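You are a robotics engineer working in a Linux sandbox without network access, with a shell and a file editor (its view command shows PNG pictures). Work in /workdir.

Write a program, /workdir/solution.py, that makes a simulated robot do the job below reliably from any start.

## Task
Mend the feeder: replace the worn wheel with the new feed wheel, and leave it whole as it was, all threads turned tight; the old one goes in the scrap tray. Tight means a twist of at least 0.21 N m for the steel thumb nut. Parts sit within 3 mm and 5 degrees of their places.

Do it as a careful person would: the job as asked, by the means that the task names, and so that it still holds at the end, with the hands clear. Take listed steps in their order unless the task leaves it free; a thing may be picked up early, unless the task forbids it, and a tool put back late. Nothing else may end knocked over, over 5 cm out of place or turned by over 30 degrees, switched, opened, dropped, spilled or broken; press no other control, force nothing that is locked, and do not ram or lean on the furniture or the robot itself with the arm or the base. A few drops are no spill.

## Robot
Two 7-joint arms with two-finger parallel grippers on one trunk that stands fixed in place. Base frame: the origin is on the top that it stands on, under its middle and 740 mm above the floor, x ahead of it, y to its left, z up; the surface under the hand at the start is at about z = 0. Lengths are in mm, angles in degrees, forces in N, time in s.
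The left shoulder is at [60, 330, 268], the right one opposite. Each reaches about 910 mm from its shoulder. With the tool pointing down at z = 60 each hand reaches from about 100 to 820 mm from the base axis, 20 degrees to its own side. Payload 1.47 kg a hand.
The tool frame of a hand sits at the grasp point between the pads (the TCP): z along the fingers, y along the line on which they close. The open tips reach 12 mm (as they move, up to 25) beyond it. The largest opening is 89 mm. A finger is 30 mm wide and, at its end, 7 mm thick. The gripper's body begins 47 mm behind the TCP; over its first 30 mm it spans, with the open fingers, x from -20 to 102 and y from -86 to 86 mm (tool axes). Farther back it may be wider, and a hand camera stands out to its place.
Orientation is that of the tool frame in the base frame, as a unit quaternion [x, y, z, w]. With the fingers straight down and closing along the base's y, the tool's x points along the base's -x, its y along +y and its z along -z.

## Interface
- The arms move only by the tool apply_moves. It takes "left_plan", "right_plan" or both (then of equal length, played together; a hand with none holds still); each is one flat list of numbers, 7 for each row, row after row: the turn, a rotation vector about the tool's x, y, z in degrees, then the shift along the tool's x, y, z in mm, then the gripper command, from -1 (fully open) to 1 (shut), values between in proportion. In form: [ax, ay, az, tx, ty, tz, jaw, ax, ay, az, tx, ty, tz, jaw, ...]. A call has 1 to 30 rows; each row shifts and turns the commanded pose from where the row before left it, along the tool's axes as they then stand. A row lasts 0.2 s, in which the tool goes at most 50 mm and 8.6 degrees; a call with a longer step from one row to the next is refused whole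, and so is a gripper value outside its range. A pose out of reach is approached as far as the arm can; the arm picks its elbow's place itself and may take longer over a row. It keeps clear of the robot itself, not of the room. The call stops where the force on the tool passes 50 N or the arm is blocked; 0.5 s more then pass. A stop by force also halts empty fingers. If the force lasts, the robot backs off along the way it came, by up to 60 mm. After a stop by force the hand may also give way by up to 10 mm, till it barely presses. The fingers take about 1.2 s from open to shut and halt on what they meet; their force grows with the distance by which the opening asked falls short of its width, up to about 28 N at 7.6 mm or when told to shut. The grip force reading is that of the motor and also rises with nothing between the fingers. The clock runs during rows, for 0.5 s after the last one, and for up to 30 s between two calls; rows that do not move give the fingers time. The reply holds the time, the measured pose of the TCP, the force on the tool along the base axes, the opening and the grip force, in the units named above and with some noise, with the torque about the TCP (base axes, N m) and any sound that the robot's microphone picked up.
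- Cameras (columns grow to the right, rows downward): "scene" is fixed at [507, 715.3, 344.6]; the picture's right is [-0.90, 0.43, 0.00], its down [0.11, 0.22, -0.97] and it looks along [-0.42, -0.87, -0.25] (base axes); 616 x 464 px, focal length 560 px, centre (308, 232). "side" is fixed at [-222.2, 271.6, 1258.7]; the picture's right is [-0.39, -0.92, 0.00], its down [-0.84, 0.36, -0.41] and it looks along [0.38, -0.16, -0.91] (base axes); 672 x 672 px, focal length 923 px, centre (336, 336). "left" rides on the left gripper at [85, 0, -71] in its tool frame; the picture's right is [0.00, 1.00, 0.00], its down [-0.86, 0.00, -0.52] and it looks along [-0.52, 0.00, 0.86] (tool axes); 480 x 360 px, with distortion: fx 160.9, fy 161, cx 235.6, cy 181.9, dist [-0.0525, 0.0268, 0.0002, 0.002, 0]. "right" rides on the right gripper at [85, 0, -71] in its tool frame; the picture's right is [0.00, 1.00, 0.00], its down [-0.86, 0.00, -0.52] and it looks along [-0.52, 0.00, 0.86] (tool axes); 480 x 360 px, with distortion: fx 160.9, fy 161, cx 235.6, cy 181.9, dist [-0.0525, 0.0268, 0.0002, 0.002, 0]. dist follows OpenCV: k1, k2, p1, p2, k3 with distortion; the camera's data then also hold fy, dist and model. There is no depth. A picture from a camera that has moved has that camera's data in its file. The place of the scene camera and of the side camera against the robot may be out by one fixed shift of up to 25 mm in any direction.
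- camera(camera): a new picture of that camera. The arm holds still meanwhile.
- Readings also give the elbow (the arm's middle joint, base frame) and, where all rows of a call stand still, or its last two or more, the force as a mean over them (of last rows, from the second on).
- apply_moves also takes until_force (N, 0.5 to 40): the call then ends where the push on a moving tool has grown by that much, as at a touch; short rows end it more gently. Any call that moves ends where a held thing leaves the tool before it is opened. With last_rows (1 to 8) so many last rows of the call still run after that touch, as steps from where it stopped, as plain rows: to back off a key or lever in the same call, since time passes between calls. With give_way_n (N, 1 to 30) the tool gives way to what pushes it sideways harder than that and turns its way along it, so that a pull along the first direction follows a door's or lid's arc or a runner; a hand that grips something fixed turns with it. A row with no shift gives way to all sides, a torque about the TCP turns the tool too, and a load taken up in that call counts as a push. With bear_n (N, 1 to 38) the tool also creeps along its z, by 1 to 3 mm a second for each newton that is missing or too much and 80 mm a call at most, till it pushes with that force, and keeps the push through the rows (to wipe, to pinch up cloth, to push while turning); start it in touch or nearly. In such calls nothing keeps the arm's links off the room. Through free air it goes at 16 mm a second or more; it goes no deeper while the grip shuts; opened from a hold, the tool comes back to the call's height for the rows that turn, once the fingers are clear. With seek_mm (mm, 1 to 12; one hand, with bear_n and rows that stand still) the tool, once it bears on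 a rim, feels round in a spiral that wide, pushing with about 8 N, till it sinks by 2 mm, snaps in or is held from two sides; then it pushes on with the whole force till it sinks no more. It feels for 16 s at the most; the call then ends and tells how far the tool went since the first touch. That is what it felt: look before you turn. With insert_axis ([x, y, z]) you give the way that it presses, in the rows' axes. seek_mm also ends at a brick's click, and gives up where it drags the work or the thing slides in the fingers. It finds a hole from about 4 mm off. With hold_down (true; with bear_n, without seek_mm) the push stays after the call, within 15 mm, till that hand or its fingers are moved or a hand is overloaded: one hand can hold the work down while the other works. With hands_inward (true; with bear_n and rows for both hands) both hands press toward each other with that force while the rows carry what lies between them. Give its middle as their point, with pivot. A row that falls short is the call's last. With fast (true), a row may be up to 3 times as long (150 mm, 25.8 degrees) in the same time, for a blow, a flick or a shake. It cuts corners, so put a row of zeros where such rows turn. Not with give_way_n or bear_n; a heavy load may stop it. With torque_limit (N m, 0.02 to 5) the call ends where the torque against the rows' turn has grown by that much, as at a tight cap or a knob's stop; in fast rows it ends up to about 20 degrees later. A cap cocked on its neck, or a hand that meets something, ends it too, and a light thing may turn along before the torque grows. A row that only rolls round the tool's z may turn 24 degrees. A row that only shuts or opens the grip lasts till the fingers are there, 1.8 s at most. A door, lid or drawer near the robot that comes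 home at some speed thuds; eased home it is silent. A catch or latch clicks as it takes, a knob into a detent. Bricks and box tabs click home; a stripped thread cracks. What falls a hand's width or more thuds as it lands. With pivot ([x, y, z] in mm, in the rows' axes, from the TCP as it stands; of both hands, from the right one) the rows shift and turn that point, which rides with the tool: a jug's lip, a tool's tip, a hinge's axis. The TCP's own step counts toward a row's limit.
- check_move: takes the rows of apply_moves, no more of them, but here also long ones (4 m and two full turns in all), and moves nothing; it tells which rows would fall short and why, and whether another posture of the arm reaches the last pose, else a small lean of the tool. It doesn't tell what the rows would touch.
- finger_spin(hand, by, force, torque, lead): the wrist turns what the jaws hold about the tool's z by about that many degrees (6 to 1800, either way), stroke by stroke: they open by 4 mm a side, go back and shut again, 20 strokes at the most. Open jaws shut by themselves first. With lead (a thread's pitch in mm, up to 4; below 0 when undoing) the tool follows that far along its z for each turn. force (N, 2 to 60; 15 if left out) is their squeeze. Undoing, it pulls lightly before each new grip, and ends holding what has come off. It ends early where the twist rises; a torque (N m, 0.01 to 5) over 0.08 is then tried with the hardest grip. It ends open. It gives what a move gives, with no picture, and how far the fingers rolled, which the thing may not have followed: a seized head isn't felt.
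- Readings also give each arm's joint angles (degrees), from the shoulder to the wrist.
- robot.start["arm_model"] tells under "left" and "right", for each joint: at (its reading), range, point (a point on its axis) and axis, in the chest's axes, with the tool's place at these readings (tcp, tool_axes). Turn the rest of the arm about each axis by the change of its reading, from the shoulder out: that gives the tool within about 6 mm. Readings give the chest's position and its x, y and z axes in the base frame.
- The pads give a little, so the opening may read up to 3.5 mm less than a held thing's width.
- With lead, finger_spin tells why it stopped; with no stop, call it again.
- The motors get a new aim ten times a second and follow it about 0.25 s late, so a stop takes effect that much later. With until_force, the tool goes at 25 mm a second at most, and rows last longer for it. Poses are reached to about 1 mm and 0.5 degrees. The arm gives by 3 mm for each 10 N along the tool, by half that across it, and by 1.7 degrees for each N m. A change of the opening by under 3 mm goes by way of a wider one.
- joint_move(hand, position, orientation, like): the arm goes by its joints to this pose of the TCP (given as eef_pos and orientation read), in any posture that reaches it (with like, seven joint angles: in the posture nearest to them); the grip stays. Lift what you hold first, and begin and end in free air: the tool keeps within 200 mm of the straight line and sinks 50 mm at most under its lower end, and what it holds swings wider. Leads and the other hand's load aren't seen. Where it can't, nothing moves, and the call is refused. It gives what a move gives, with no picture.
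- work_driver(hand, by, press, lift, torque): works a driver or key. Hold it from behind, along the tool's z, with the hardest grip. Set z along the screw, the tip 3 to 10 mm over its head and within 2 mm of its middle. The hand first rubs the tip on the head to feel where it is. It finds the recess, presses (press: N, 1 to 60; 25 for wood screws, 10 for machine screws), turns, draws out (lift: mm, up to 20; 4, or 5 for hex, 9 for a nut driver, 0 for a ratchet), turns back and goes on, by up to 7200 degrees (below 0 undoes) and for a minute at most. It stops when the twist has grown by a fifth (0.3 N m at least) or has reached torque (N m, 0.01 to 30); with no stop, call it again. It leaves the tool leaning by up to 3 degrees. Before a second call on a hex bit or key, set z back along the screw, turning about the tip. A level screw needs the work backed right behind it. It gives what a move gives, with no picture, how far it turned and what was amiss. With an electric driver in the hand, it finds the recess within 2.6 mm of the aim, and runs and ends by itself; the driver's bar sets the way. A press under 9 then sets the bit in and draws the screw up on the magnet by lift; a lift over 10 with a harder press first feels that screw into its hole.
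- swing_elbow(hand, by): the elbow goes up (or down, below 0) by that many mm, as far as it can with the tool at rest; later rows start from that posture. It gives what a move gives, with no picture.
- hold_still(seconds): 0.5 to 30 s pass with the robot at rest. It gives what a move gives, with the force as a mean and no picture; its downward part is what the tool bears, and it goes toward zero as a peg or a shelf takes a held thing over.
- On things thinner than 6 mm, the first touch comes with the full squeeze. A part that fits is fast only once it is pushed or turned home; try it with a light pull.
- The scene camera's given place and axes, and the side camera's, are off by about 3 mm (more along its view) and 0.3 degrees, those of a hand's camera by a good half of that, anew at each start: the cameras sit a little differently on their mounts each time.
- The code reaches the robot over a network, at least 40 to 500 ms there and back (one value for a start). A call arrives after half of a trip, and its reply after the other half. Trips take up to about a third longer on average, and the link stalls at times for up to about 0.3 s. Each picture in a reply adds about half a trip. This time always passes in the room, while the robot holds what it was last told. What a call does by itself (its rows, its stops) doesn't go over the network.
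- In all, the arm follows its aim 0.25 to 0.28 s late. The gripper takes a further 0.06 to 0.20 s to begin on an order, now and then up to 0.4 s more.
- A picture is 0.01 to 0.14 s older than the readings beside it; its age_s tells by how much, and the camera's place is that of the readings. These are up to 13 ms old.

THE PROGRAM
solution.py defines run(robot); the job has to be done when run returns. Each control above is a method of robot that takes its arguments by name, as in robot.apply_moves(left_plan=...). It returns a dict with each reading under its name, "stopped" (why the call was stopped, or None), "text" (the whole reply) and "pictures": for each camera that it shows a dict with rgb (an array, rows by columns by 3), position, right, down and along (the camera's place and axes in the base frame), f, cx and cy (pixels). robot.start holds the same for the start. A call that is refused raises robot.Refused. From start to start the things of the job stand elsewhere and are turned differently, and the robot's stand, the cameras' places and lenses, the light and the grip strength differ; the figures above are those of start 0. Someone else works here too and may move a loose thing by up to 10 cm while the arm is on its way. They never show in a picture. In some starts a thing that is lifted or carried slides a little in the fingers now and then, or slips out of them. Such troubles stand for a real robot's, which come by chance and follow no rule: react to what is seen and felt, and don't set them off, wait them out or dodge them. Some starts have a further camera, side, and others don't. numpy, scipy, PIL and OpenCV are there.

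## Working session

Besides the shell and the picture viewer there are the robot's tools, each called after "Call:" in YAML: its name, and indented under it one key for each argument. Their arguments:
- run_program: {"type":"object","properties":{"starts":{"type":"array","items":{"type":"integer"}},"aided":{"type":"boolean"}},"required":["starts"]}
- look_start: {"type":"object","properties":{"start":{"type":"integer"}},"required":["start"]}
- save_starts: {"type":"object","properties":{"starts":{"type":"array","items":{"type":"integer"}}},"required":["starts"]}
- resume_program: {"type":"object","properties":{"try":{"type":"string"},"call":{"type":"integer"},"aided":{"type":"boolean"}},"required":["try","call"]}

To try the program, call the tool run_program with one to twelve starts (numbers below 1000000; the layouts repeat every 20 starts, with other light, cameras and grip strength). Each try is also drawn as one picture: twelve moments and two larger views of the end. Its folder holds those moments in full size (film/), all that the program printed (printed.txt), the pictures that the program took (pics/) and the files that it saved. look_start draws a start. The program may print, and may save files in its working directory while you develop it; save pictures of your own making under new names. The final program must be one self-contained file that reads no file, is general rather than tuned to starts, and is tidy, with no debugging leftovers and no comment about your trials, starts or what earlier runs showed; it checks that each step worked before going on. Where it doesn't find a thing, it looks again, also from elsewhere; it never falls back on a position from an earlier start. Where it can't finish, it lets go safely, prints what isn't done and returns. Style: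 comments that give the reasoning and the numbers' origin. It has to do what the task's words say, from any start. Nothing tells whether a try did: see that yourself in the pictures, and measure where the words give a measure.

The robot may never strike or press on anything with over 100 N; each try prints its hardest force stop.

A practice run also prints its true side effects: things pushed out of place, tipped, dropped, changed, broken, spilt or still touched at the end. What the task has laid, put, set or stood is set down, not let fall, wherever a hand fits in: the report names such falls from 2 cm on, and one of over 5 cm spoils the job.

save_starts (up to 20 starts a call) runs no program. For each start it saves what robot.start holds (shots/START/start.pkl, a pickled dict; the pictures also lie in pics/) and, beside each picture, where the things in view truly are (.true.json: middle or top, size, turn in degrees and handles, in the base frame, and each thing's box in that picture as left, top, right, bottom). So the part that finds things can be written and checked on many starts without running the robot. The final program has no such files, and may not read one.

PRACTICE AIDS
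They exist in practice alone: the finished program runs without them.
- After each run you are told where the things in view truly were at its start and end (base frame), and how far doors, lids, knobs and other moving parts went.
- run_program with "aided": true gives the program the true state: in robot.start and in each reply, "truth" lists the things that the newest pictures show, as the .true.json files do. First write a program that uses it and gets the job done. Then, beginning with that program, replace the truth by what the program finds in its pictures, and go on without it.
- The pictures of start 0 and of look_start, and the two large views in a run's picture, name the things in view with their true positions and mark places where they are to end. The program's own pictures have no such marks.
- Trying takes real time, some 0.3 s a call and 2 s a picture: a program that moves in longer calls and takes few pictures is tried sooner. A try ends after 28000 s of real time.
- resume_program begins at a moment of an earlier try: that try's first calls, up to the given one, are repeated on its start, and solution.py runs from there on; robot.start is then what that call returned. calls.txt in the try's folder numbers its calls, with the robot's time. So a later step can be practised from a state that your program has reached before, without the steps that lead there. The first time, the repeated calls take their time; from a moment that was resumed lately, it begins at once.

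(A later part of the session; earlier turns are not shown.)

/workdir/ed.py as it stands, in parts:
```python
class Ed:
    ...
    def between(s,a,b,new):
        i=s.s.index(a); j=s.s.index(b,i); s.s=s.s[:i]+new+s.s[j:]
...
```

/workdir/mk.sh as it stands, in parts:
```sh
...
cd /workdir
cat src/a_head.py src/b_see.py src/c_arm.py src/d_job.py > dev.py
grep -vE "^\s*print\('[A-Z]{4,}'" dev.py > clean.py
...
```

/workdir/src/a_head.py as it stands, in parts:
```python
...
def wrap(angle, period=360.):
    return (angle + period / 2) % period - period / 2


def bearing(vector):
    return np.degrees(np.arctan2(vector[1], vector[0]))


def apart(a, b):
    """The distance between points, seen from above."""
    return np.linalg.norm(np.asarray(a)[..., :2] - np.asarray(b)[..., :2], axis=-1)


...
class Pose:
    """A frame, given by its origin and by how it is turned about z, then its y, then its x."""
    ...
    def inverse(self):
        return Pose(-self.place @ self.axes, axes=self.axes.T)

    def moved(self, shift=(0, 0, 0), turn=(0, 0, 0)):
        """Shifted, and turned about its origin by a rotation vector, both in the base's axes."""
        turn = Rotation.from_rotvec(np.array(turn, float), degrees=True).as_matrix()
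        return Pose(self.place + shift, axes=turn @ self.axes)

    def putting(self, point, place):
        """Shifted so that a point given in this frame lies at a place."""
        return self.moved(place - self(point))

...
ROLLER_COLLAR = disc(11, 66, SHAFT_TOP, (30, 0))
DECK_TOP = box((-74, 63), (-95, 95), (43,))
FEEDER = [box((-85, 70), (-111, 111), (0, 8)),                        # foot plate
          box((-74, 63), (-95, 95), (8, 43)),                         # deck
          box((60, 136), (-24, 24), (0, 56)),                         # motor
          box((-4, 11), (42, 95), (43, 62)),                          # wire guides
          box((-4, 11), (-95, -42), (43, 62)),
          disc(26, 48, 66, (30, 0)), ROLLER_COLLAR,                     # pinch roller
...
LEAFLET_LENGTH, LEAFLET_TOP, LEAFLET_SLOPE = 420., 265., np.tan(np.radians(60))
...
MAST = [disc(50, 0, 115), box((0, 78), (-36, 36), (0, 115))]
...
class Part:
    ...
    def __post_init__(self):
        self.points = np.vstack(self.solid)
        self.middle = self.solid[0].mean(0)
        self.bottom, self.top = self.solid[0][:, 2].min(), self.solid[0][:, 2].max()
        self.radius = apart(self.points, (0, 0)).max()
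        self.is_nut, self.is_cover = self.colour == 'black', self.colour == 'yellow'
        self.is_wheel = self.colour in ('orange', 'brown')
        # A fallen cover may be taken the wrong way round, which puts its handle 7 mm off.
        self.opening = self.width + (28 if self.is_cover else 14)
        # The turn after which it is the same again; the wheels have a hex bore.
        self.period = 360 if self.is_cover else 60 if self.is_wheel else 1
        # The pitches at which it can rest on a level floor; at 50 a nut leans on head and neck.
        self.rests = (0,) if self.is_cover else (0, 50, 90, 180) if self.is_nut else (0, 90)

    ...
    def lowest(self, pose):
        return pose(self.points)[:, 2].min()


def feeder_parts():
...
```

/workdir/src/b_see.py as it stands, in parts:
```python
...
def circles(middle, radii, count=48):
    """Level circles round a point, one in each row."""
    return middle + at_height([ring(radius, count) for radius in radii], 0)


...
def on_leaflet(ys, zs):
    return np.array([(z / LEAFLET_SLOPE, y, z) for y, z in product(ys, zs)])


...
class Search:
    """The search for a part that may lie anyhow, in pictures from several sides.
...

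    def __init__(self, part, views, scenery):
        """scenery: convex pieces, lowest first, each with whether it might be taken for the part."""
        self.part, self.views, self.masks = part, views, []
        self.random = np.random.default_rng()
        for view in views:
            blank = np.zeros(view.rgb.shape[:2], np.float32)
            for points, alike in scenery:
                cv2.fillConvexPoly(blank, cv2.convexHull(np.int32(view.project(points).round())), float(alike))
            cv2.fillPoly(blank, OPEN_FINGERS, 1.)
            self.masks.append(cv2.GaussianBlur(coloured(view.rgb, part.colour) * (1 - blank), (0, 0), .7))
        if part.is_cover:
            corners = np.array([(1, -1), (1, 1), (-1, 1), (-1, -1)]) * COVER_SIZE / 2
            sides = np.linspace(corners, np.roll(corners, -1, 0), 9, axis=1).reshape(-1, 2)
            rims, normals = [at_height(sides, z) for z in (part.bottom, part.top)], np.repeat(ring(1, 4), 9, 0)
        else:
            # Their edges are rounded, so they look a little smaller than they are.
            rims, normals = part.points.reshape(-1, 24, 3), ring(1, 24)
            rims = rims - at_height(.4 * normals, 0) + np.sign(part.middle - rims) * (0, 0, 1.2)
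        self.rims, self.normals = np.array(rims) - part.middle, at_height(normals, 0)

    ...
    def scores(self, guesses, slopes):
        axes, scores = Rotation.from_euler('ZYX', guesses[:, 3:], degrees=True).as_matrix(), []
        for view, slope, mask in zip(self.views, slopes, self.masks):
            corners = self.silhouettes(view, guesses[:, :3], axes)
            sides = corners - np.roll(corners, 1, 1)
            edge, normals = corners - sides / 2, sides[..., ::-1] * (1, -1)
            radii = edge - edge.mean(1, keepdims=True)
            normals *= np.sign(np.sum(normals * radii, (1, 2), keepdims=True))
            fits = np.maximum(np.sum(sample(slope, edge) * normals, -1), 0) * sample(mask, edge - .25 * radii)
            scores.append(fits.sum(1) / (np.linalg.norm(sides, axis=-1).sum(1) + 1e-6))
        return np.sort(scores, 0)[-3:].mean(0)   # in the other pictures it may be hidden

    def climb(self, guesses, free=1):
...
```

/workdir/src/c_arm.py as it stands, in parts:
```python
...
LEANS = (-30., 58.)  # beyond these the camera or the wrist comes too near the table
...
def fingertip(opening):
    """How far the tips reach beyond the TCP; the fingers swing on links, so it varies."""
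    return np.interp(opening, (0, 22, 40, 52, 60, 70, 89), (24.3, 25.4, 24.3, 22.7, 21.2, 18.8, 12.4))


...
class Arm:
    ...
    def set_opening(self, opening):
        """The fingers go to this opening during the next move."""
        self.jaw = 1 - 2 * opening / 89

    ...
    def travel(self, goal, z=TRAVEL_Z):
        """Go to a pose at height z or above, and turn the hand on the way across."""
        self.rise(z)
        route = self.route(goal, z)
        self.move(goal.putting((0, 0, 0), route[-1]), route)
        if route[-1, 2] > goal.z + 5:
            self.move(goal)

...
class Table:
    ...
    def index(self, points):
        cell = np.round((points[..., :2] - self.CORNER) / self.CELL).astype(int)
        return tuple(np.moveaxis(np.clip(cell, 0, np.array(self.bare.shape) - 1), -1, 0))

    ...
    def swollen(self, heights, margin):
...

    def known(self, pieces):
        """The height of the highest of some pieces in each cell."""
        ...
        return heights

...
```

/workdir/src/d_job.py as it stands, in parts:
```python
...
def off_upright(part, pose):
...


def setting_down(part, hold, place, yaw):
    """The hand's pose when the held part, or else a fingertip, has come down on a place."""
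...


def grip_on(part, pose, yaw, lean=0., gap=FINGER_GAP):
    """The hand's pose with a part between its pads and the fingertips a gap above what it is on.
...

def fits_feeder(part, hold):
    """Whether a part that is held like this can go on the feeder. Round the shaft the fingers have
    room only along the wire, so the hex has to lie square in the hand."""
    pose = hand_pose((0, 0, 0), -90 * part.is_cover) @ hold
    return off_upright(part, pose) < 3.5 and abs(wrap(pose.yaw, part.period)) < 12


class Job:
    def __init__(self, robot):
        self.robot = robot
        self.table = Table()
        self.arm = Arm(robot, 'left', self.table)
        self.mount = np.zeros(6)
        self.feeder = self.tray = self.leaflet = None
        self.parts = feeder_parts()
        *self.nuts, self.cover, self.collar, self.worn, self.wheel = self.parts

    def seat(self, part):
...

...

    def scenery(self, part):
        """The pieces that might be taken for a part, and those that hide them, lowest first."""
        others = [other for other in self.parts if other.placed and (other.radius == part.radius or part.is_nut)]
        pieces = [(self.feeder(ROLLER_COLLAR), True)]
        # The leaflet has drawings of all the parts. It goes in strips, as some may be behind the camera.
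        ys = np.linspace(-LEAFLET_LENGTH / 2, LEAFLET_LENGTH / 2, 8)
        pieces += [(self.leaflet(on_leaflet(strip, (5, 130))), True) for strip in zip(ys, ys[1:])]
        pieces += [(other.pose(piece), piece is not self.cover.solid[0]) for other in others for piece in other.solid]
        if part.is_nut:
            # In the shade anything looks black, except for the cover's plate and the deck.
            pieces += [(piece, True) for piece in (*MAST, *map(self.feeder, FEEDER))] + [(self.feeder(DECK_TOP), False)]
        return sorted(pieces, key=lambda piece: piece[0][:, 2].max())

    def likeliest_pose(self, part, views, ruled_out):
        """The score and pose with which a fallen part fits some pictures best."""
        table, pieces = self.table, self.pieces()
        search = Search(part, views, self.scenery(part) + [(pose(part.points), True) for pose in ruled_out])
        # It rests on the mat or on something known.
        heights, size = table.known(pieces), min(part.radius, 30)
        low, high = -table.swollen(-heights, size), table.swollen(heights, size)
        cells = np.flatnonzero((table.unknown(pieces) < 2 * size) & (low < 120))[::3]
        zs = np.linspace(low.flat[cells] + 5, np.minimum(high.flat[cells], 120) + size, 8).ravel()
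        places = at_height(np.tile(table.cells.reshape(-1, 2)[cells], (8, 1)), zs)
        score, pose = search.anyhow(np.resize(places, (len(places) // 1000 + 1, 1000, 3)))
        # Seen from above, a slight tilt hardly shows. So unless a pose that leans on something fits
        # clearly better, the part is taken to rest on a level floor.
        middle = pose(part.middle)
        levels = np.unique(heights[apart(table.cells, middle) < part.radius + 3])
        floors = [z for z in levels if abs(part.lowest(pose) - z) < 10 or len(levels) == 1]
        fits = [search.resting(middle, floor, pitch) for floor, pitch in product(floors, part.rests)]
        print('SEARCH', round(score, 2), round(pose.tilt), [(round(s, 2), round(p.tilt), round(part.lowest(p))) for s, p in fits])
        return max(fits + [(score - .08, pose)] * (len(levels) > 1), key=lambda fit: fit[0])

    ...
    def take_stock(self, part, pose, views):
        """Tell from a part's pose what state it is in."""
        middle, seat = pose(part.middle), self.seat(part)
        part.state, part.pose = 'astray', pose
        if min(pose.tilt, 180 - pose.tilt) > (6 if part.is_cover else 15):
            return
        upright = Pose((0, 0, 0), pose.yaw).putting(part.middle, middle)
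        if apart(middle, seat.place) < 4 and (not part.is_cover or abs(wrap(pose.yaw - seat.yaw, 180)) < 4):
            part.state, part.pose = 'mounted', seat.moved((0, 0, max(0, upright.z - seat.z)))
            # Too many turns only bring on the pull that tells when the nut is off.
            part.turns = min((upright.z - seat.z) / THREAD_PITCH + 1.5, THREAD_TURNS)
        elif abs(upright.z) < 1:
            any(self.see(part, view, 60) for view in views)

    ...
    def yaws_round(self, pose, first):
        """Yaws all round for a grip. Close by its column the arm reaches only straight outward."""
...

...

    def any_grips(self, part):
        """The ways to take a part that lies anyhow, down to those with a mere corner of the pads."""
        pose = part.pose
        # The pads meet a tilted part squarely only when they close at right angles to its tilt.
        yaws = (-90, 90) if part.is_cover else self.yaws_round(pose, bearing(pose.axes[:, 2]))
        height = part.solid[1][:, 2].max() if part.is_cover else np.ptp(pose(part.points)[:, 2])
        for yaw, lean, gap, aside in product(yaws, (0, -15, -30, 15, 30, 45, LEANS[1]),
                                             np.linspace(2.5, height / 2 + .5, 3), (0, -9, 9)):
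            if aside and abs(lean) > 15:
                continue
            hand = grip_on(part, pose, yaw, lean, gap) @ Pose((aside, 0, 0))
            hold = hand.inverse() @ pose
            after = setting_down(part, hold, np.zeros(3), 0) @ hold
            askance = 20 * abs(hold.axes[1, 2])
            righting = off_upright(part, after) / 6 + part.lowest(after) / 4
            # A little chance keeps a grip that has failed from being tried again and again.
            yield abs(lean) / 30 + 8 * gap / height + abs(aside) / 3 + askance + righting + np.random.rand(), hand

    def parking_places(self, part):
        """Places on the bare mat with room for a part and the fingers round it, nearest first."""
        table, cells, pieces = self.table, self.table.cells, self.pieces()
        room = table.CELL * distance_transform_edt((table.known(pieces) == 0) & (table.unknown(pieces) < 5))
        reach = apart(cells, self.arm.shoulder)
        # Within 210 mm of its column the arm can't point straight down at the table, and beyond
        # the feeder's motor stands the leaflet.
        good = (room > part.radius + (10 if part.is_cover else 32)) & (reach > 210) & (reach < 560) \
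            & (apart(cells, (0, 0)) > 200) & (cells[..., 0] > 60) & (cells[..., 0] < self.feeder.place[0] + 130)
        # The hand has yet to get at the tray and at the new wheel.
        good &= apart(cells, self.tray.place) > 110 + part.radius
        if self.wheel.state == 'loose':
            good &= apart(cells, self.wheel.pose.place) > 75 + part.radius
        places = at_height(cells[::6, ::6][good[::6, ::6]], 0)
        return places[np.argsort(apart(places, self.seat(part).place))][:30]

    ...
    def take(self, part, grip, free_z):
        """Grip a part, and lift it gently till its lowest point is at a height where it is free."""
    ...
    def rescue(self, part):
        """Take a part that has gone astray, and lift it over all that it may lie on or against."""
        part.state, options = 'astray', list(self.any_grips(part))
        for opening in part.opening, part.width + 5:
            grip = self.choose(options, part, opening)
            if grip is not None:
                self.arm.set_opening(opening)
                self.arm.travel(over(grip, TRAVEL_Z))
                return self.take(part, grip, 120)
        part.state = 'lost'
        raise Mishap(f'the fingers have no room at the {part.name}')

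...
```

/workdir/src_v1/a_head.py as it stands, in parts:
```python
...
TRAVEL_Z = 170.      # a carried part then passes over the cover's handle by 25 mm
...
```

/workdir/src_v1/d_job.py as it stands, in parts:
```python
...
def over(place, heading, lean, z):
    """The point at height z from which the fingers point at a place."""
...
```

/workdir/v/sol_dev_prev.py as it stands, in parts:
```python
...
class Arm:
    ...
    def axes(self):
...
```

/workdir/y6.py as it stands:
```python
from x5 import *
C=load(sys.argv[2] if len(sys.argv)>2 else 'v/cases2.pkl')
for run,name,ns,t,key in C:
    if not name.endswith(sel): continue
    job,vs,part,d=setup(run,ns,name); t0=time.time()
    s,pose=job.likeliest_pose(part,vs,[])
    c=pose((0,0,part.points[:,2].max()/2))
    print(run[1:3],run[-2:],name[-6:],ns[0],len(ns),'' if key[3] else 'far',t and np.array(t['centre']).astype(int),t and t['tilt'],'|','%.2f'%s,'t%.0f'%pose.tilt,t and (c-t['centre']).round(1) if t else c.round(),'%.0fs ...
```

View /workdir/v/a.png

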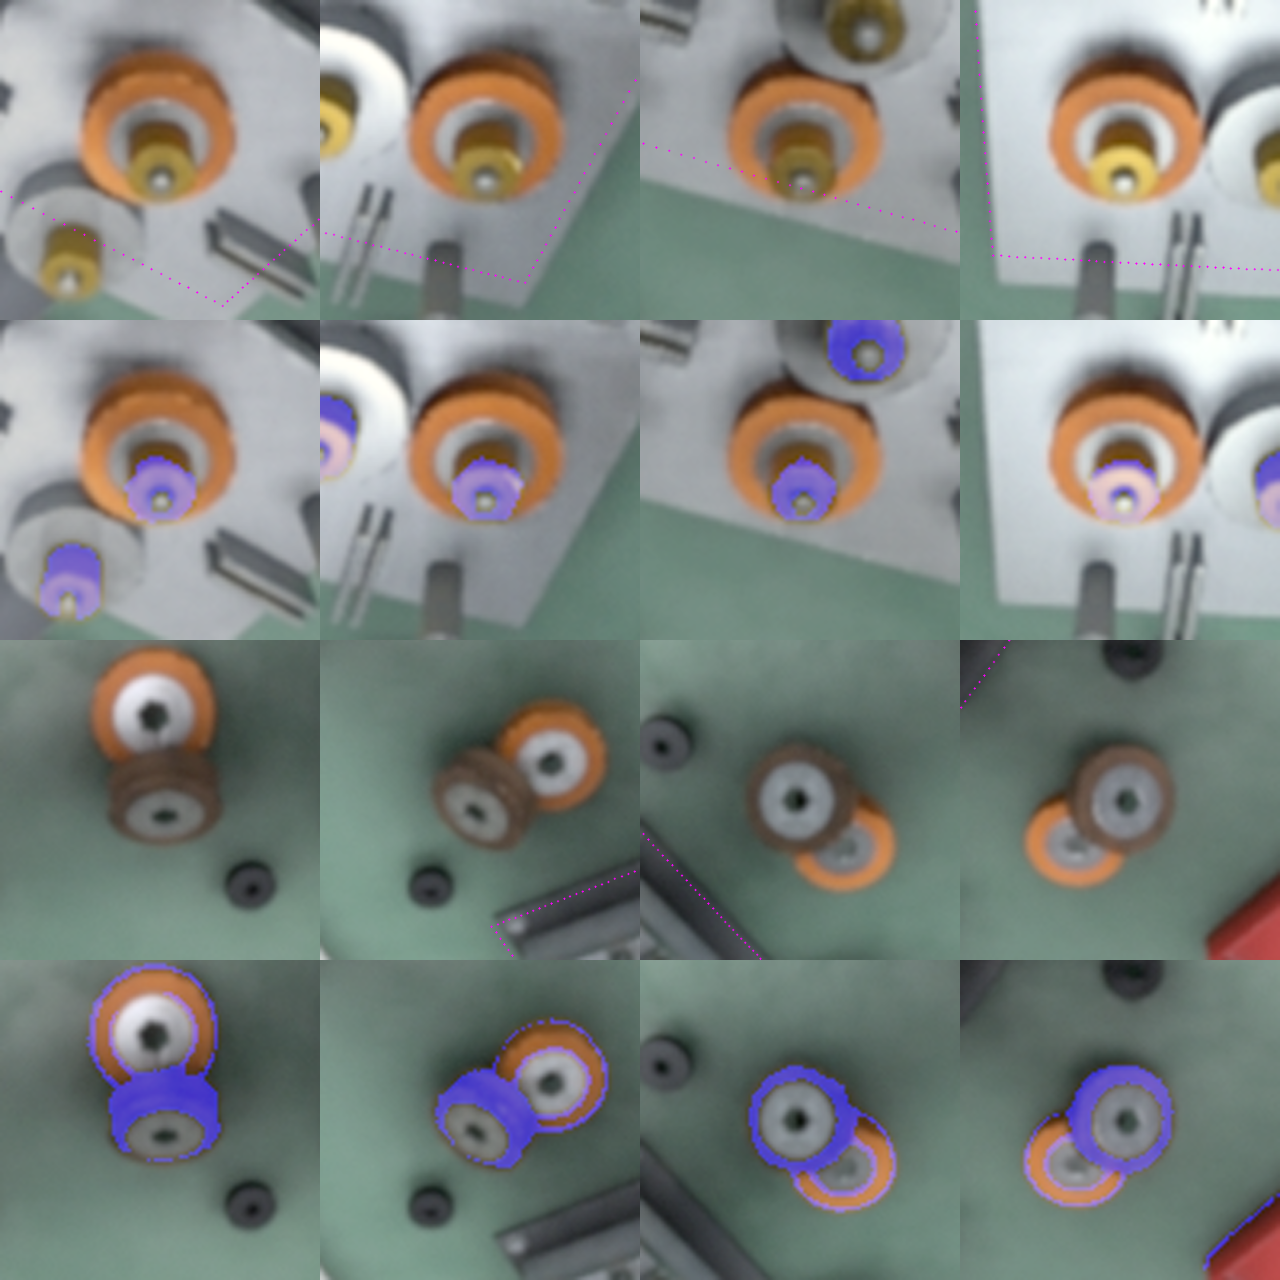

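```bash
cd /workdir; cp -r src src_v3; cat > e42.py <<'E'
from ed import Ed
with Ed('b_see.py') as e:
    e('''    def __init__(self, part, views, scenery):
        """scenery: convex pieces, lowest first, each with whether it might be taken for the part."""
        self.part, self.views, self.masks = part, views, []
''', '''    def __init__(self, part, views, scenery, ground):
        """scenery: convex pieces, lowest first, each with whether it might be taken for the part.
        ground: tells how high the known things reach at some points."""
        self.part, self.views, self.ground, self.masks = part, views, ground, []
''')
    e("""        axes, scores = Rotation.from_euler('ZYX', guesses[:, 3:], degrees=True).as_matrix(), []
        for view, slope, mask in zip(self.views, slopes, self.masks):
""", """        axes, scores = Rotation.from_euler('ZYX', guesses[:, 3:], degrees=True).as_matrix(), []
        inset = .15 if self.part.is_wheel else .25   # a wheel's colour is only that of its tyre
        for view, slope, mask in zip(self.views, slopes, self.masks):
""")
    e("edge - .25 * radii", "edge - inset * radii")
    e("""        return np.sort(scores, 0)[-3:].mean(0)   # in the other pictures it may be hidden
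""", """        points = guesses[:, None, :3] + self.rims.reshape(-1, 3)[::2] @ axes.transpose(0, 2, 1)
        sunk = np.max(self.ground(points) - points[..., 2], 1)
        # In all but its three best pictures it may be hidden, but it can't be inside another thing.
        return np.sort(scores, 0)[-3:].mean(0) - .03 * np.clip(sunk - 3, 0, 12)
""")
with Ed('a_head.py') as e:
    e("""        # The pitches at which""", """        # The line along which the pads touch it, drawn into its middle.
        handle = self.solid[-1].mean(0)[:2], self.top, self.solid[-1][:, 2].max()
        xy, low, high = handle if self.is_cover else ((0, 0), self.bottom, self.top)
        self.spine = np.linspace((*xy, low), (*xy, high), 5)
        # The pitches at which""")
with Ed('d_job.py') as e:
    e.between("    def scenery(self, part):", "        if part.is_nut:\n            # In the shade", '''    def scenery(self, part):
        """The pieces that might be taken for a part, and those that hide them, lowest first."""
        # The leaflet has drawings of all the parts. It goes in strips, as some may be behind the camera.
        ys = np.linspace(-LEAFLET_LENGTH / 2, LEAFLET_LENGTH / 2, 8)
        pieces = [(self.leaflet(on_leaflet(strip, (5, 130))), True) for strip in zip(ys, ys[1:])]
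        pieces += [(self.feeder(ROLLER_COLLAR), True)]
        if part is self.collar and self.cover.placed:
            pieces += [(self.cover.pose(self.cover.solid[0]), True)]
''')
    e("""            pieces += [(piece, True) for piece in (*MAST, *map(self.feeder, FEEDER))] + [(self.feeder(DECK_TOP), False)]
""", """            pieces += [(piece, True) for piece in (*MAST, *map(self.feeder, FEEDER))] + [(self.feeder(DECK_TOP), False)]
            pieces += [(other.pose(piece), piece is not self.cover.solid[0])
                       for other in self.parts if other.placed for piece in other.solid]
""")
    e("""        search = Search(part, views, self.scenery(part) + [(pose(part.points), True) for pose in ruled_out])
        # It rests on the mat or on something known.
        heights, size = table.known(pieces), min(part.radius, 30)
""", """        heights, size = table.known(pieces), min(part.radius, 30)
        ground = -table.swollen(-heights, 5)   # the things' outlines are known only so well
        search = Search(part, views, self.scenery(part) + [(pose(part.points), True) for pose in ruled_out],
                        lambda points: ground[table.index(points)])
        # It rests on the mat or on something known.
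""")
    e.between("        if min(pose.tilt, 180 - pose.tilt) > (6 if part.is_cover else 15):", "            part.state, part.pose = 'mounted', seat.moved((0, 0, max", """        level = min(pose.tilt, 180 - pose.tilt) < (6 if part.is_cover else 15)
        upright = Pose((0, 0, 0), pose.yaw).putting(part.middle, middle)
        # A round part that is in line with its pin can only be on it.
        if apart(middle, seat.place) < 4 and (not part.is_cover or level and abs(wrap(pose.yaw - seat.yaw, 180)) < 4):
""")
    e("        elif abs(upright.z) < 1:\n", "        elif level and abs(upright.z) < 1:\n")
    e("def fits_feeder(part, hold):", '''def bite(part, hold):
    """How far within the edges of the pads a held part touches them on average, up to 8 mm."""
    by_its_ends = abs(hold.axes[1, 2]) > .7
    x, _, z = hold(circles(part.middle, [.6 * part.radius], 8)[0] if by_its_ends else part.spine).T
    return np.clip(np.minimum(15 - np.abs(x), fingertip(part.width) - z), 0, 8).mean()


def fits_feeder(part, hold):''')
    e.between("    def any_grips(self, part):", "    def parking_places", '''    def any_grips(self, part):
        """The ways to take a part that lies anyhow, down to those with a mere corner of the pads."""
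        pose = part.pose
        yaws = (-90, 90) if part.is_cover else self.yaws_round(pose, bearing(pose.axes[:, 2]))
        # With the third gap a finger clears the feeder's foot plate.
        for yaw, lean, gap, aside in product(yaws, (0, -15, -30, 15, 30, 45, LEANS[1]), (2.5, 6, 9.5, 18), (0, -9, 9)):
            hand = grip_on(part, pose, yaw, lean, gap) @ Pose((aside, 0, 0))
            hold = hand.inverse() @ pose
            if bite(part, hold) < 1 or aside and abs(lean) > 15:
                continue
            after = setting_down(part, hold, np.zeros(3), 0) @ hold
            # The pads meet it squarely only when they close across its axis or along it.
            askance = 20 * min(abs(hold.axes[1, 2]), np.hypot(*hold.axes[::2, 2]))
            righting = off_upright(part, after) / 6 + part.lowest(after) / 4
            tried = sum(apart(hand.place, old.place) < 12 and abs(hand.axes[:, 1] @ old.axes[:, 1]) > .9
                        for old in self.rescues)
            yield abs(lean) / 30 + 25 / bite(part, hold) + abs(aside) / 4 + askance + righting + 4 * tried, hand

''')
    e("""        self.parts = feeder_parts()
""", """        self.rescues = []   # the grips that were tried on parts gone astray
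        self.parts = feeder_parts()
""")
    e("""                self.arm.set_opening(opening)
                self.arm.travel(over(grip, TRAVEL_Z))
                return self.take(part, grip, 120)
""", """                self.rescues.append(grip)
                self.arm.set_opening(opening)
                self.arm.travel(over(grip, TRAVEL_Z))
                return self.take(part, grip, 120)
""")
E
python3 e42.py; ./mk.sh; python3 y5.py; (python3 y6.py nut > v/n2.txt; python3 y6.py cover > v/cv2.txt) & (python3 y6.py collar > v/c2.txt; python3 y6.py wheel > v/w2.txt); wait; cat v/n2.txt v/c2.txt v/w2.txt v/cv2.txt | cut -c1-170
```

```text
1621 solution.py
125
25 60 mb nut 6 4 far [ 25 -34   8] 180 | 0.16 t50 [ 338.5 -513.8    3.1] 7s 0.26 158 [((0.13), 0, 0), ((0.16), 50, -1), ((0.14), 90, -1), ((0.15), 180, 0)]
25 60 mb nut 10 6 far [ 25 -34   8] 180 | 0.00 t0 [-96.2  45.2   0. ] 9s 0.28 116 [((0.0), 0, 0), ((0.0), 50, -1), ((0.0), 90, -1), ((0.0), 180, 0)]
25 60 mb nut 16 4 far [ 25 -34   8] 180 | 0.21 t90 [476.  443.1   4.8] 7s 0.22 96 [((0.09), 0, 0), ((0.14), 50, -1), ((0.21), 90, -1), ((0.09), 180, 0)]
25 60 mb nut 24 4 far [ 25 -34   8] 180 | 0.13 t50 [-252.6  388.5    3.1] 6s 0.13 35 [((0.1), 0, 0), ((0.13), 50, -1), ((0.1), 90, -1), ((0.1), 180, 0)]
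25 60 mb nut 96 4 far [ 25 -34   8] 180 | 0.16 t90 [216.1 -72.5   8.8] 11s 0.17 100 [((0.12), 0, 0), ((0.12), 50, -1), ((0.11), 90, -1), ((0.12), 180, 0), ((0.11), 0
25 63 mb nut 6 4  [190 -47   8] 180 | 0.67 t180 [-0.9  1.4  0. ] 6s 0.73 177 [((0.34), 0, 0), ((0.46), 50, -1), ((0.38), 90, -1), ((0.67), 180, 0)]
25 63 mb nut 10 4  [263 262  13] 90 | 0.58 t90 [-0.1  1.5 -0.2] 7s 0.6 93 [((0.42), 0, 0), ((0.44), 50, -1), ((0.58), 90, -1), ((0.35), 180, 0)]
25 63 mb nut 14 4  [229 -25  11] 50 | 0.62 t50 [-0.2  1.2  0.1] 6s 0.7 47 [((0.58), 0, 0), ((0.62), 50, -1), ((0.5), 90, -1), ((0.43), 180, 0)]
25 63 mb nut 18 4  [230 -26   8] 0 | 0.73 t0 [-0.6  0.1  0. ] 7s 0.75 7 [((0.73), 0, 0), ((0.6), 50, -1), ((0.5), 90, -1), ((0.56), 180, 0)]
25 63 mb nut 107 4  [190 -94   8] 0 | 0.70 t0 [ 0.5 -0.4  0. ] 7s 0.72 172 [((0.7), 0, 0), ((0.57), 50, -1), ((0.53), 90, -1), ((0.53), 180, 0)]
25 66 mb nut 7 4 far [254 531   8] 0 | 0.27 t0 [ 1.  -1.1  0. ] 7s 0.28 6 [((0.27), 0, 0), ((0.25), 50, -1), ((0.26), 90, -1), ((0.25), 180, 0)]
25 66 mb nut 11 4 far [254 531   8] 0 | 0.24 t50 [-432.  -297.6    3.1] 7s 0.29 135 [((0.2), 0, 0), ((0.24), 50, -1), ((0.22), 90, -1), ((0.22), 180, 0)]
25 66 mb nut 15 4 far [254 531   8] 0 | 0.24 t90 [-470.7 -712.8    4.8] 6s 0.22 144 [((0.13), 0, 0), ((0.18), 50, -1), ((0.24), 90, -1), ((0.1), 180, 0)]
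25 66 mb nut 19 6 far [254 531   8] 0 | 0.39 t50 [ 0.7 -1.5  3.1] 9s 0.43 31 [((0.36), 0, 0), ((0.39), 50, -1), ((0.35), 90, -1), ((0.38), 180, 0)]
25 66 mb nut 25 4 far [254 531   8] 0 | 0.30 t0 [ 1.2 -0.2  0. ] 7s 0.34 167 [((0.3), 0, 0), ((0.29), 50, -1), ((0.24), 90, -1), ((0.29), 180, 0)]
25 66 mb nut 29 4 far [254 531   8] 0 | 0.40 t0 [ 1.1 -1.2  0. ] 6s 0.44 4 [((0.4), 0, 0), ((0.33), 50, -1), ((0.31), 90, -1), ((0.39), 180, 0)]
25 66 mb nut 37 4 far [254 531   8] 0 | 0.24 t50 [ 0.7 -7.2  3.1] 6s 0.25 161 [((0.23), 0, 0), ((0.24), 50, -1), ((0.2), 90, -1), ((0.2), 180, 0)]
25 66 mb nut 47 4 far [254 531   8] 0 | 0.20 t90 [-437.5 -343.2    4.8] 7s 0.26 112 [((0.15), 0, 0), ((0.17), 50, -1), ((0.2), 90, -1), ((0.18), 180, 0)]
25 66 mb nut 59 4 far [254 531   8] 0 | 0.22 t180 [ 2.1  4.9 -0. ] 7s 0.26 49 [((0.21), 0, 0), ((0.21), 50, -1), ((0.18), 90, -1), ((0.22), 180, 0)]
25 71 mb nut 6 4 far [ 54 102   8] 180 | 0.59 t180 [ 0.6 -0.8  0. ] 6s 0.63 169 [((0.39), 0, 0), ((0.43), 50, -1), ((0.4), 90, -1), ((0.59), 180, 0)]
25 71 mb nut 10 4  [ 54 102   8] 180 | 0.69 t180 [ 0.5 -0.5  0. ] 6s 0.73 169 [((0.44), 0, 0), ((0.53), 50, -1), ((0.41), 90, -1), ((0.69), 180, 0)]
25 71 mb nut 14 4  [186 181   8] 0 | 0.66 t0 [-0.2 -1.5  0. ] 6s 0.7 8 [((0.66), 0, 0), ((0.55), 50, -1), ((0.5), 90, -1), ((0.53), 180, 0)]
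25 71 mb nut 22 4  [226 -28   8] 0 | 0.63 t0 [ 0.3 -0.9  0. ] 6s 0.66 5 [((0.63), 0, 0), ((0.51), 50, -1), ((0.43), 90, -1), ((0.52), 180, 0)]
25 73 mb nut 6 4  [133 -23   8] 0 | 0.72 t0 [-0.3 -0.1  0. ] 5s 0.76 177 [((0.72), 0, 0), ((0.58), 50, -1), ((0.58), 90, -1), ((0.61), 180, 0)]
25 73 mb nut 10 4 far [ 75 288   8] 0 | 0.22 t50 [  2.1 -20.2  19.1] 10s 0.25 58 [((0.08), 0, 16), ((0.22), 50, 15), ((0.15), 90, 15), ((0.1), 180, 16), ((0.09), 0
25 73 mb nut 14 4 far [ 75 288   8] 0 | 0.21 t50 [-295.7  -48.8    3.1] 6s 0.23 51 [((0.17), 0, 0), ((0.21), 50, -1), ((0.16), 90, -1), ((0.18), 180, 0)]
25 73 mb nut 18 6 far [ 75 288   8] 0 | 0.46 t50 [ 11.3 -16.6  19.1] 16s 0.44 117 [((0.19), 0, 16), ((0.46), 50, 15), ((0.36), 90, 15), ((0.2), 180, 16), ((0.22), 
25 73 mb nut 40 4 far [ 75 288   8] 0 | 0.21 t50 [  6.6 -14.2  19.1] 11s 0.2 54 [((0.08), 0, 16), ((0.21), 50, 15), ((0.17), 90, 15), ((0.09), 180, 16), ((0.08), 0
25 73 mb nut 122 4 far [ 75 288   8] 0 | 0.18 t180 [-310.4 -172.9    0. ] 7s 0.21 145 [((0.16), 0, 0), ((0.17), 50, -1), ((0.15), 90, -1), ((0.18), 180, 0)]
25 74 mb nut 7 4  [307 416   8] 0 | 0.76 t0 [-0.2  0.6  0. ] 6s 0.79 177 [((0.76), 0, 0), ((0.62), 50, -1), ((0.54), 90, -1), ((0.64), 180, 0)]
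25 76 mb nut 6 4 far [ 99 266   8] 0 | 0.43 t0 [-0.  -0.7  0. ] 6s 0.47 7 [((0.43), 0, 0), ((0.33), 50, -1), ((0.36), 90, -1), ((0.27), 180, 0)]
25 76 mb nut 10 4  [ 99 266   8] 0 | 0.65 t0 [-0.2  0.2  0. ] 6s 0.69 176 [((0.65), 0, 0), ((0.53), 50, -1), ((0.51), 90, -1), ((0.52), 180, 0)]
25 76 mb nut 14 4 far [-36  66   8] 0 | 0.41 t0 [2.7 0.8 0. ] 6s 0.47 48 [((0.41), 0, 0), ((0.41), 50, -1), ((0.36), 90, -1), ((0.39), 180, 0)]
25 76 mb nut 18 6 far [-36  66   8] 0 | 0.55 t180 [-3.4 -1.4  0. ] 8s 0.56 10 [((0.54), 0, 0), ((0.51), 50, -1), ((0.52), 90, -1), ((0.55), 180, 0)]
25 76 mb nut 24 4  [-36  66   8] 0 | 0.52 t180 [-1.7 -1.3  0. ] 6s 0.56 170 [((0.49), 0, 0), ((0.46), 50, -1), ((0.51), 90, -1), ((0.52), 180, 0)]
25 77 mb nut 7 4  [369 254  13] 90 | 0.50 t90 [ 0.5  0.1 -0.2] 6s 0.47 48 [((0.41), 0, 0), ((0.42), 50, -1), ((0.5), 90, -1), ((0.35), 180, 0)]
25 77 mb nut 11 4  [349 292   8] 0 | 0.69 t0 [ 1.2 -0.5  0. ] 5s 0.76 172 [((0.69), 0, 0), ((0.57), 50, -1), ((0.51), 90, -1), ((0.64), 180, 0)]
25 77 mb nut 39 4 far [483 104  12] 61 | 0.36 t50 [ 0.8 -1.2 -0.9] 6s 0.39 59 [((0.27), 0, 0), ((0.36), 50, -1), ((0.3), 90, -1), ((0.3), 180, 0)]
25 77 mb nut 43 4  [483 104  12] 61 | 0.50 t50 [ 1.3 -0.7 -0.9] 6s 0.55 57 [((0.48), 0, 0), ((0.5), 50, -1), ((0.38), 90, -1), ((0.43), 180, 0)]
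25 77 mb nut 51 4  [488 108  11] 50 | 0.56 t50 [ 0.9 -0.1  0.1] 6s 0.6 48 [((0.52), 0, 0), ((0.56), 50, -1), ((0.41), 90, -1), ((0.46), 180, 0)]
25 77 mb nut 55 4  [493 113  11] 50 | 0.64 t50 [0.9 0.1 0.1] 6s 0.7 45 [((0.57), 0, 0), ((0.64), 50, -1), ((0.47), 90, -1), ((0.52), 180, 0)]
26 80 mb nut 70 4  [175 199  98] 11 | 0.58 t180 [1.1 0.3 7. ] 10s 0.65 6 [((0.55), 0, 88), ((0.56), 50, 87), ((0.52), 90, 87), ((0.28), 180, 88), ((0.25), 0
26 80 mb nut 74 4  [269 261   8] 0 | 0.66 t0 [ 0.9 -1.   0. ] 6s 0.7 165 [((0.66), 0, 0), ((0.56), 50, -1), ((0.47), 90, -1), ((0.5), 180, 0)]
26 91 mb nut 50 4 far [ 95 401   8] 180 | 0.33 t180 [ 0.8 -0.1 -0. ] 8s 0.34 166 [((0.25), 0, 0), ((0.24), 50, -1), ((0.24), 90, -1), ((0.33), 180, 0)]
26 91 mb nut 54 4  [ 95 401   8] 180 | 0.36 t180 [-0.7 -0.8  0. ] 6s 0.37 162 [((0.24), 0, 0), ((0.29), 50, -1), ((0.25), 90, -1), ((0.36), 180, 0)]
26 93 mb nut 46 4 far [-13 -21   8] 0 | 0.12 t90 [133.9 -93.1   8.8] 10s 0.15 76 [((0.1), 0, 0), ((0.09), 50, -1), ((0.1), 90, -1), ((0.12), 180, 0), ((0.07), 0, 4
26 93 mb nut 50 6 far [-13 -21   8] 0 | 0.00 t0 [-54.1  32.4   0. ] 8s 0.27 90 [((0.0), 0, 0), ((0.0), 50, -1), ((0.0), 90, -1), ((0.0), 180, 0)]
26 93 mb nut 56 4 far [-13 -21   8] 0 | 0.19 t50 [ 587.1 -173.     3.1] 6s 0.22 115 [((0.14), 0, 0), ((0.19), 50, -1), ((0.17), 90, -1), ((0.12), 180, 0)]
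26 93 mb nut 60 4 far [-13 -21   8] 0 | 0.13 t50 [ 453.5 -116.2    3.1] 6s 0.17 62 [((0.08), 0, 0), ((0.13), 50, -1), ((0.12), 90, -1), ((0.08), 180, 0)]
26 93 mb nut 68 4 far [-13 -21   8] 0 | 0.20 t50 [ 638.9 -168.7    3.1] 6s 0.22 111 [((0.13), 0, 0), ((0.2), 50, -1), ((0.18), 90, -1), ((0.13), 180, 0)]
25 63 collar 28 4 far [258 289  10] 90 | 0.74 t90 [ 0.1 -0.4 -0.2] 4s 0.76 96 [((0.63), 0, 0), ((0.74), 90, -1)]
25 63 collar 32 4  [258 289  10] 90 | 0.77 t90 [ 0.3  1.  -0.2] 4s 0.78 90 [((0.62), 0, 0), ((0.77), 90, -1)]
25 63 collar 36 4  [170 513   9] 0 | 0.84 t0 [-0.1  0.7 -0.5] 4s 0.79 166 [((0.84), 0, 0), ((0.77), 90, -1)]
25 63 collar 40 4  [259 215  10] 90 | 0.79 t90 [ 0.7  0.5 -0.2] 4s 0.8 89 [((0.6), 0, 0), ((0.79), 90, -1)]
25 63 collar 44 4  [262 214   9] 0 | 0.84 t0 [-0.5  1.5 -0.5] 4s 0.82 167 [((0.84), 0, 0), ((0.75), 90, -1)]
25 74 collar 12 4  [243 182  53] 0 | 0.87 t0 [-0.6  0.8 -1.5] 5s 0.8 10 [((0.87), 0, 43), ((0.75), 90, 42)]
25 74 collar 16 4  [250 183  53] 0 | 0.86 t0 [-0.6  0.6 -1.5] 4s 0.78 154 [((0.86), 0, 43), ((0.76), 90, 42)]
25 74 collar 20 4  [253 185  53] 0 | 0.85 t0 [-0.6  0.1 -1.5] 4s 0.78 153 [((0.85), 0, 43), ((0.76), 90, 42)]
25 74 collar 28 4  [186  79   9] 0 | 0.89 t0 [-1.1  0.7 -0.5] 5s 0.83 10 [((0.89), 0, 0), ((0.77), 90, -1)]
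25 76 collar 45 4  [319 180  75] 0 | 0.69 t0 [ 0.4  0.8 -0.5] 4s 0.74 179 [((0.69), 0, 66), ((0.6), 90, 65)]
25 77 collar 16 4  [454 255   9] 0 | 0.83 t0 [ 0.6  0.7 -0.5] 5s 0.76 4 [((0.83), 0, 0), ((0.65), 90, -1)]
26 80 collar 20 4  [172 114  76] 90 | 0.68 t90 [ 0.8  0.5 -0.2] 4s 0.69 81 [((0.55), 0, 66), ((0.68), 90, 65)]
26 80 collar 28 4  [320 230   9] 0 | 0.85 t0 [-0.2 -0.  -0.5] 4s 0.83 169 [((0.85), 0, 0), ((0.78), 90, -1)]
26 94 collar 33 4  [270 230  75] 0 | 0.38 t14 [ 0.3 -0.1  2. ] 4s 0.46 14 [((0.33), 0, 66), ((0.36), 90, 65)]
26 94 collar 37 6  [270 230  75] 0 | 0.35 t90 [-0.1 -0.2  0.8] 7s 0.42 4 [((0.32), 0, 66), ((0.35), 90, 65)]
26 94 collar 43 4 far [270 230  75] 0 | 0.12 t90 [0.4 4.1 0.8] 4s 0.19 130 [((0.11), 0, 66), ((0.12), 90, 65)]
26 94 collar 51 4 far [270 230  75] 0 | 0.06 t90 [ -89.5 -106.5  -65.2] 4s 0.08 24 [((0.02), 0, 0), ((0.06), 90, -1)]
26 94 collar 55 4 far [270 230  75] 0 | 0.10 t90 [1.4 1.5 0.8] 4s 0.16 158 [((0.09), 0, 66), ((0.1), 90, 65)]
26 94 collar 59 4 far [270 230  75] 0 | 0.11 t90 [-0.2  5.   0.8] 5s 0.18 162 [((0.11), 0, 66), ((0.11), 90, 65)]
26 94 collar 175 4 far [270 230  75] 0 | 0.16 t90 [ 89.4 379.7 -61.2] 7s 0.21 84 [((0.12), 0, 0), ((0.16), 90, -1), ((0.11), 0, 4), ((0.16), 90, 3)]
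26 96 collar 9 4  [320 180  75] 0 | 0.66 t0 [-0.4  0.9 -0.5] 4s 0.72 5 [((0.66), 0, 66), ((0.58), 90, 65)]
26 96 collar 32 4  [217 156   9] 0 | 0.81 t0 [-1.   0.9 -0.5] 4s 0.77 26 [((0.81), 0, 0), ((0.74), 90, -1)]
26 96 collar 42 4  [226 235   9] 0 | 0.88 t0 [ 0.1  0.7 -0.5] 4s 0.81 10 [((0.88), 0, 0), ((0.74), 90, -1)]
26 97 collar 9 4  [332  90  54] 90 | 0.51 t90 [-1.7  0.1 -1.2] 4s 0.57 88 [((0.37), 0, 43), ((0.51), 90, 42)]
26 97 collar 17 4  [371 -41   9] 180 | 0.91 t0 [-0.2 -0.5 -0.5] 4s 0.83 171 [((0.91), 0, 0), ((0.76), 90, -1)]
26 97 collar 42 4  [396   3  10] 90 | 0.77 t90 [-0.7 -0.3 -0.2] 4s 0.77 92 [((0.6), 0, 0), ((0.77), 90, -1)]
26 97 collar 50 4  [392   6  10] 90 | 0.78 t90 [-0.5 -0.8 -0.2] 4s 0.79 86 [((0.66), 0, 0), ((0.78), 90, -1)]
26 97 collar 62 4  [384   9  11] 90 | 0.79 t90 [-0.8 -0.4 -1.2] 6s 0.8 87 [((0.66), 0, 0), ((0.79), 90, -1), ((0.5), 0, 8), ((0.53), 90, 7)]
25 63  wheel 59 2  [ 179 -240   13] 0 | 0.39 t0 [-0.9  1.3  0. ] 2s 0.44 13 [((0.39), 0, 4), ((0.26), 90, 3)]
25 63  wheel 61 4  [186 503   9] 0 | 0.76 t0 [-0.1  0.2  0. ] 4s 0.8 169 [((0.76), 0, 0), ((0.28), 90, -1)]
25 63  wheel 72 4  [246  56   9] 0 | 0.69 t0 [ 0.5 -0.2  0. ] 4s 0.78 14 [((0.69), 0, 0), ((0.34), 90, -1)]
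25 63  wheel 80 4  [217 500   9] 0 | 0.82 t0 [-0.7  0.6  0. ] 4s 0.86 177 [((0.82), 0, 0), ((0.34), 90, -1)]
25 71  wheel 41 3  [ 221 -113   26] 90 | 0.58 t90 [-1.1 -1.7 -1.2] 3s 0.59 88 [((0.28), 0, 0), ((0.58), 90, -1)]
25 71  wheel 48 4  [469 199   9] 0 | 0.85 t0 [ 0.7 -0.   0. ] 4s 0.87 179 [((0.85), 0, 0), ((0.39), 90, -1)]
25 71  wheel 52 4  [465 226   9] 0 | 0.81 t0 [-0.2 -1.   0. ] 4s 0.83 3 [((0.81), 0, 0), ((0.36), 90, -1)]
25 71  wheel 64 4  [490 258   9] 0 | 0.83 t0 [-0.1 -0.6  0. ] 4s 0.84 3 [((0.83), 0, 0), ((0.39), 90, -1)]
25 71  wheel 68 4  [492 266   9] 0 | 0.82 t0 [ 0.1 -1.1  0. ] 4s 0.83 178 [((0.82), 0, 0), ((0.39), 90, -1)]
25 71  wheel 74 4  [505 212   9] 0 | 0.81 t0 [-0.4 -2.2  0. ] 4s 0.83 179 [((0.81), 0, 0), ((0.39), 90, -1)]
25 71  wheel 78 4  [467 201   9] 0 | 0.85 t0 [ 0.5 -0.2  0. ] 3s 0.87 179 [((0.85), 0, 0), ((0.39), 90, -1)]
25 71  wheel 90 4  [476 198   9] 0 | 0.84 t0 [-0.  -1.1  0. ] 3s 0.86 2 [((0.84), 0, 0), ((0.4), 90, -1)]
25 74  wheel 36 4  [360  55   9] 180 | 0.84 t0 [-0.2  0.6  0. ] 3s 0.85 2 [((0.84), 0, 0), ((0.39), 90, -1)]
25 74  wheel 48 4  [381  51   9] 180 | 0.85 t0 [-0.1  0.2  0. ] 3s 0.86 0 [((0.85), 0, 0), ((0.33), 90, -1)]
25 74  wheel 56 4  [377  52   9] 180 | 0.85 t0 [-0.2  0.5  0. ] 3s 0.86 1 [((0.85), 0, 0), ((0.32), 90, -1)]
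25 76  wheel 50 4  [316  11   9] 0 | 0.78 t0 [-0.4  1.1  0. ] 4s 0.82 170 [((0.78), 0, 0), ((0.34), 90, -1)]
25 76  wheel 64 4  [212  32  26] 90 | 0.76 t90 [-0.1  0.5 -1.2] 4s 0.78 91 [((0.25), 0, 0), ((0.76), 90, -1)]
25 76  wheel 68 4  [351   3   9] 180 | 0.87 t0 [-0.5  0.4  0. ] 4s 0.87 179 [((0.87), 0, 0), ((0.33), 90, -1)]
25 76  wheel 96 4  [351   5   9] 180 | 0.86 t0 [-0.6  0.8  0. ] 4s 0.86 180 [((0.86), 0, 0), ((0.33), 90, -1)]
25 77  wheel 20 4  [320 130  72] 0 | 0.78 t2 [ 0.6  0.  -1.7] 4s 0.86 2 [((0.54), 0, 66), ((0.26), 90, 65)]
26 80  wheel 32 4  [170 130  57] 0 | 0.67 t0 [ 0.6 -1.   0. ] 6s 0.68 179 [((0.5), 0, 43), ((0.33), 90, 42), ((0.67), 0, 48), ((0.29), 90, 47)]
26 80  wheel 40 4  [211  93  74] 3 | 0.75 t0 [ 0.7 -0.5  1. ] 6s 0.77 9 [((0.63), 0, 62), ((0.37), 90, 61), ((0.75), 0, 66), ((0.31), 90, 65)]
26 80  wheel 44 4  [319   4   9] 0 | 0.86 t0 [ 0.3 -0.4  0. ] 4s 0.87 177 [((0.86), 0, 0), ((0.32), 90, -1)]
26 83  wheel 10 2  [173 -67  21] 31 | 0.59 t25 [ 0.9  0.8 -2.3] 3s 0.67 25 [((0.06), 0, 0), ((0.39), 90, -1)]
26 83  wheel 16 6 far [173 -67  21] 31 | 0.63 t26 [ 1.4  1.6 -0.5] 7s 0.71 26 [((0.14), 0, 0), ((0.43), 90, -1)]
26 91  wheel 16 4  [140 -71   9] 0 | 0.85 t0 [-0.5 -0.9  0. ] 4s 0.87 4 [((0.85), 0, 0), ((0.36), 90, -1)]
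26 93  wheel 22 4 far [ 69 164   9] 0 | 0.72 t0 [-1.6  0.9  0. ] 4s 0.79 169 [((0.72), 0, 0), ((0.39), 90, -1)]
26 93  wheel 26 4  [ 69 164   9] 0 | 0.84 t0 [-1.2  0.6  0. ] 4s 0.85 3 [((0.84), 0, 0), ((0.37), 90, -1)]
26 94  wheel 15 4  [322 170  64] 28 | 0.72 t26 [ 0.2 -0.6 -1. ] 4s 0.8 26 [((0.25), 0, 43), ((0.38), 90, 42)]
26 94  wheel 23 4  [389  57   9] 0 | 0.86 t0 [ 0.6 -0.6  0. ] 4s 0.87 1 [((0.86), 0, 0), ((0.33), 90, -1)]
26 96  wheel 18 4  [204  67   9] 0 | 0.79 t0 [-1.2  0.5  0. ] 4s 0.81 173 [((0.79), 0, 0), ((0.41), 90, -1)]
26 97  wheel 25 4  [229 118   9] 0 | 0.71 t0 [-1.  -1.2  0. ] 4s 0.73 173 [((0.71), 0, 0), ((0.35), 90, -1)]
25 63 cover 23 4  [143 130  97] 1 | 0.83 t0 [-0.1  0.4  0.5] 6s 0.83 1 [((0.82), 0, 83), ((0.83), 0, 84), ((0.77), 0, 87)]
25 63 cover 94 4  [328 442  14] 0 | 0.91 t0 [-0.7  0.4 -0.5] 4s 0.91 0 [((0.91), 0, 0)]
25 71 cover 30 4  [344  80  97] 1 | 0.83 t0 [-0.3 -0.5  0.5] 6s 0.83 1 [((0.83), 0, 83), ((0.83), 0, 84), ((0.77), 0, 87)]
25 76 cover 113 4  [349 410  14] 0 | 0.91 t0 [ 0.3  0.9 -0.5] 4s 0.91 0 [((0.91), 0, 0)]
26 80 cover 8 4  [201 135 106] 10 | 0.76 t10 [ 1.1 -0.6  0.1] 6s 0.84 10 [((0.43), 0, 83), ((0.44), 0, 84), ((0.47), 0, 87)]
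26 80 cover 16 4  [250 442  14] 0 | 0.92 t0 [ 0.6 -0.3 -0.5] 4s 0.92 0 [((0.92), 0, 0)]
26 80 cover 57 4  [257 448  14] 0 | 0.91 t0 [ 0.3 -0.4 -0.5] 4s 0.91 0 [((0.91), 0, 0)]
26 86 cover 8 4  [271 374  14] 180 | 0.83 t1 [-0.8  1.1 20.9] 4s 0.91 1 [((0.75), 0, 16)]
26 86 cover 12 4  [271 371  14] 180 | 0.82 t1 [-1.   0.9 21.7] 4s 0.9 1 [((0.76), 0, 16)]
26 91 cover 29 4 far [448 224  17] 4 | 0.73 t6 [0.5 0.  0.9] 5s 0.81 6 [((0.67), 0, 0), ((0.58), 0, 8)]
26 91 cover 33 4  [448 224  17] 4 | 0.82 t5 [ 0.8  0.2 -0.1] 5s 0.9 5 [((0.81), 0, 0), ((0.81), 0, 8)]
26 91 cover 37 4  [440 305  14] 0 | 0.89 t0 [-0.3 -1.3 -0.5] 4s 0.9 1 [((0.89), 0, 0)]
26 93 cover 8 4  [242 367  14] 0 | 0.91 t0 [-1.2  0.2 -0.5] 4s 0.92 1 [((0.91), 0, 0)]
26 96 cover 55 4 far [377 341  17] 4 | 0.65 t5 [-0.3  1.   0.1] 5s 0.73 5 [((0.58), 0, 0), ((0.57), 0, 8)]
26 96 cover 59 4  [377 341  17] 4 | 0.83 t5 [-0.6  0.4 -0.6] 5s 0.91 5 [((0.77), 0, 0), ((0.82), 0, 8)]
```

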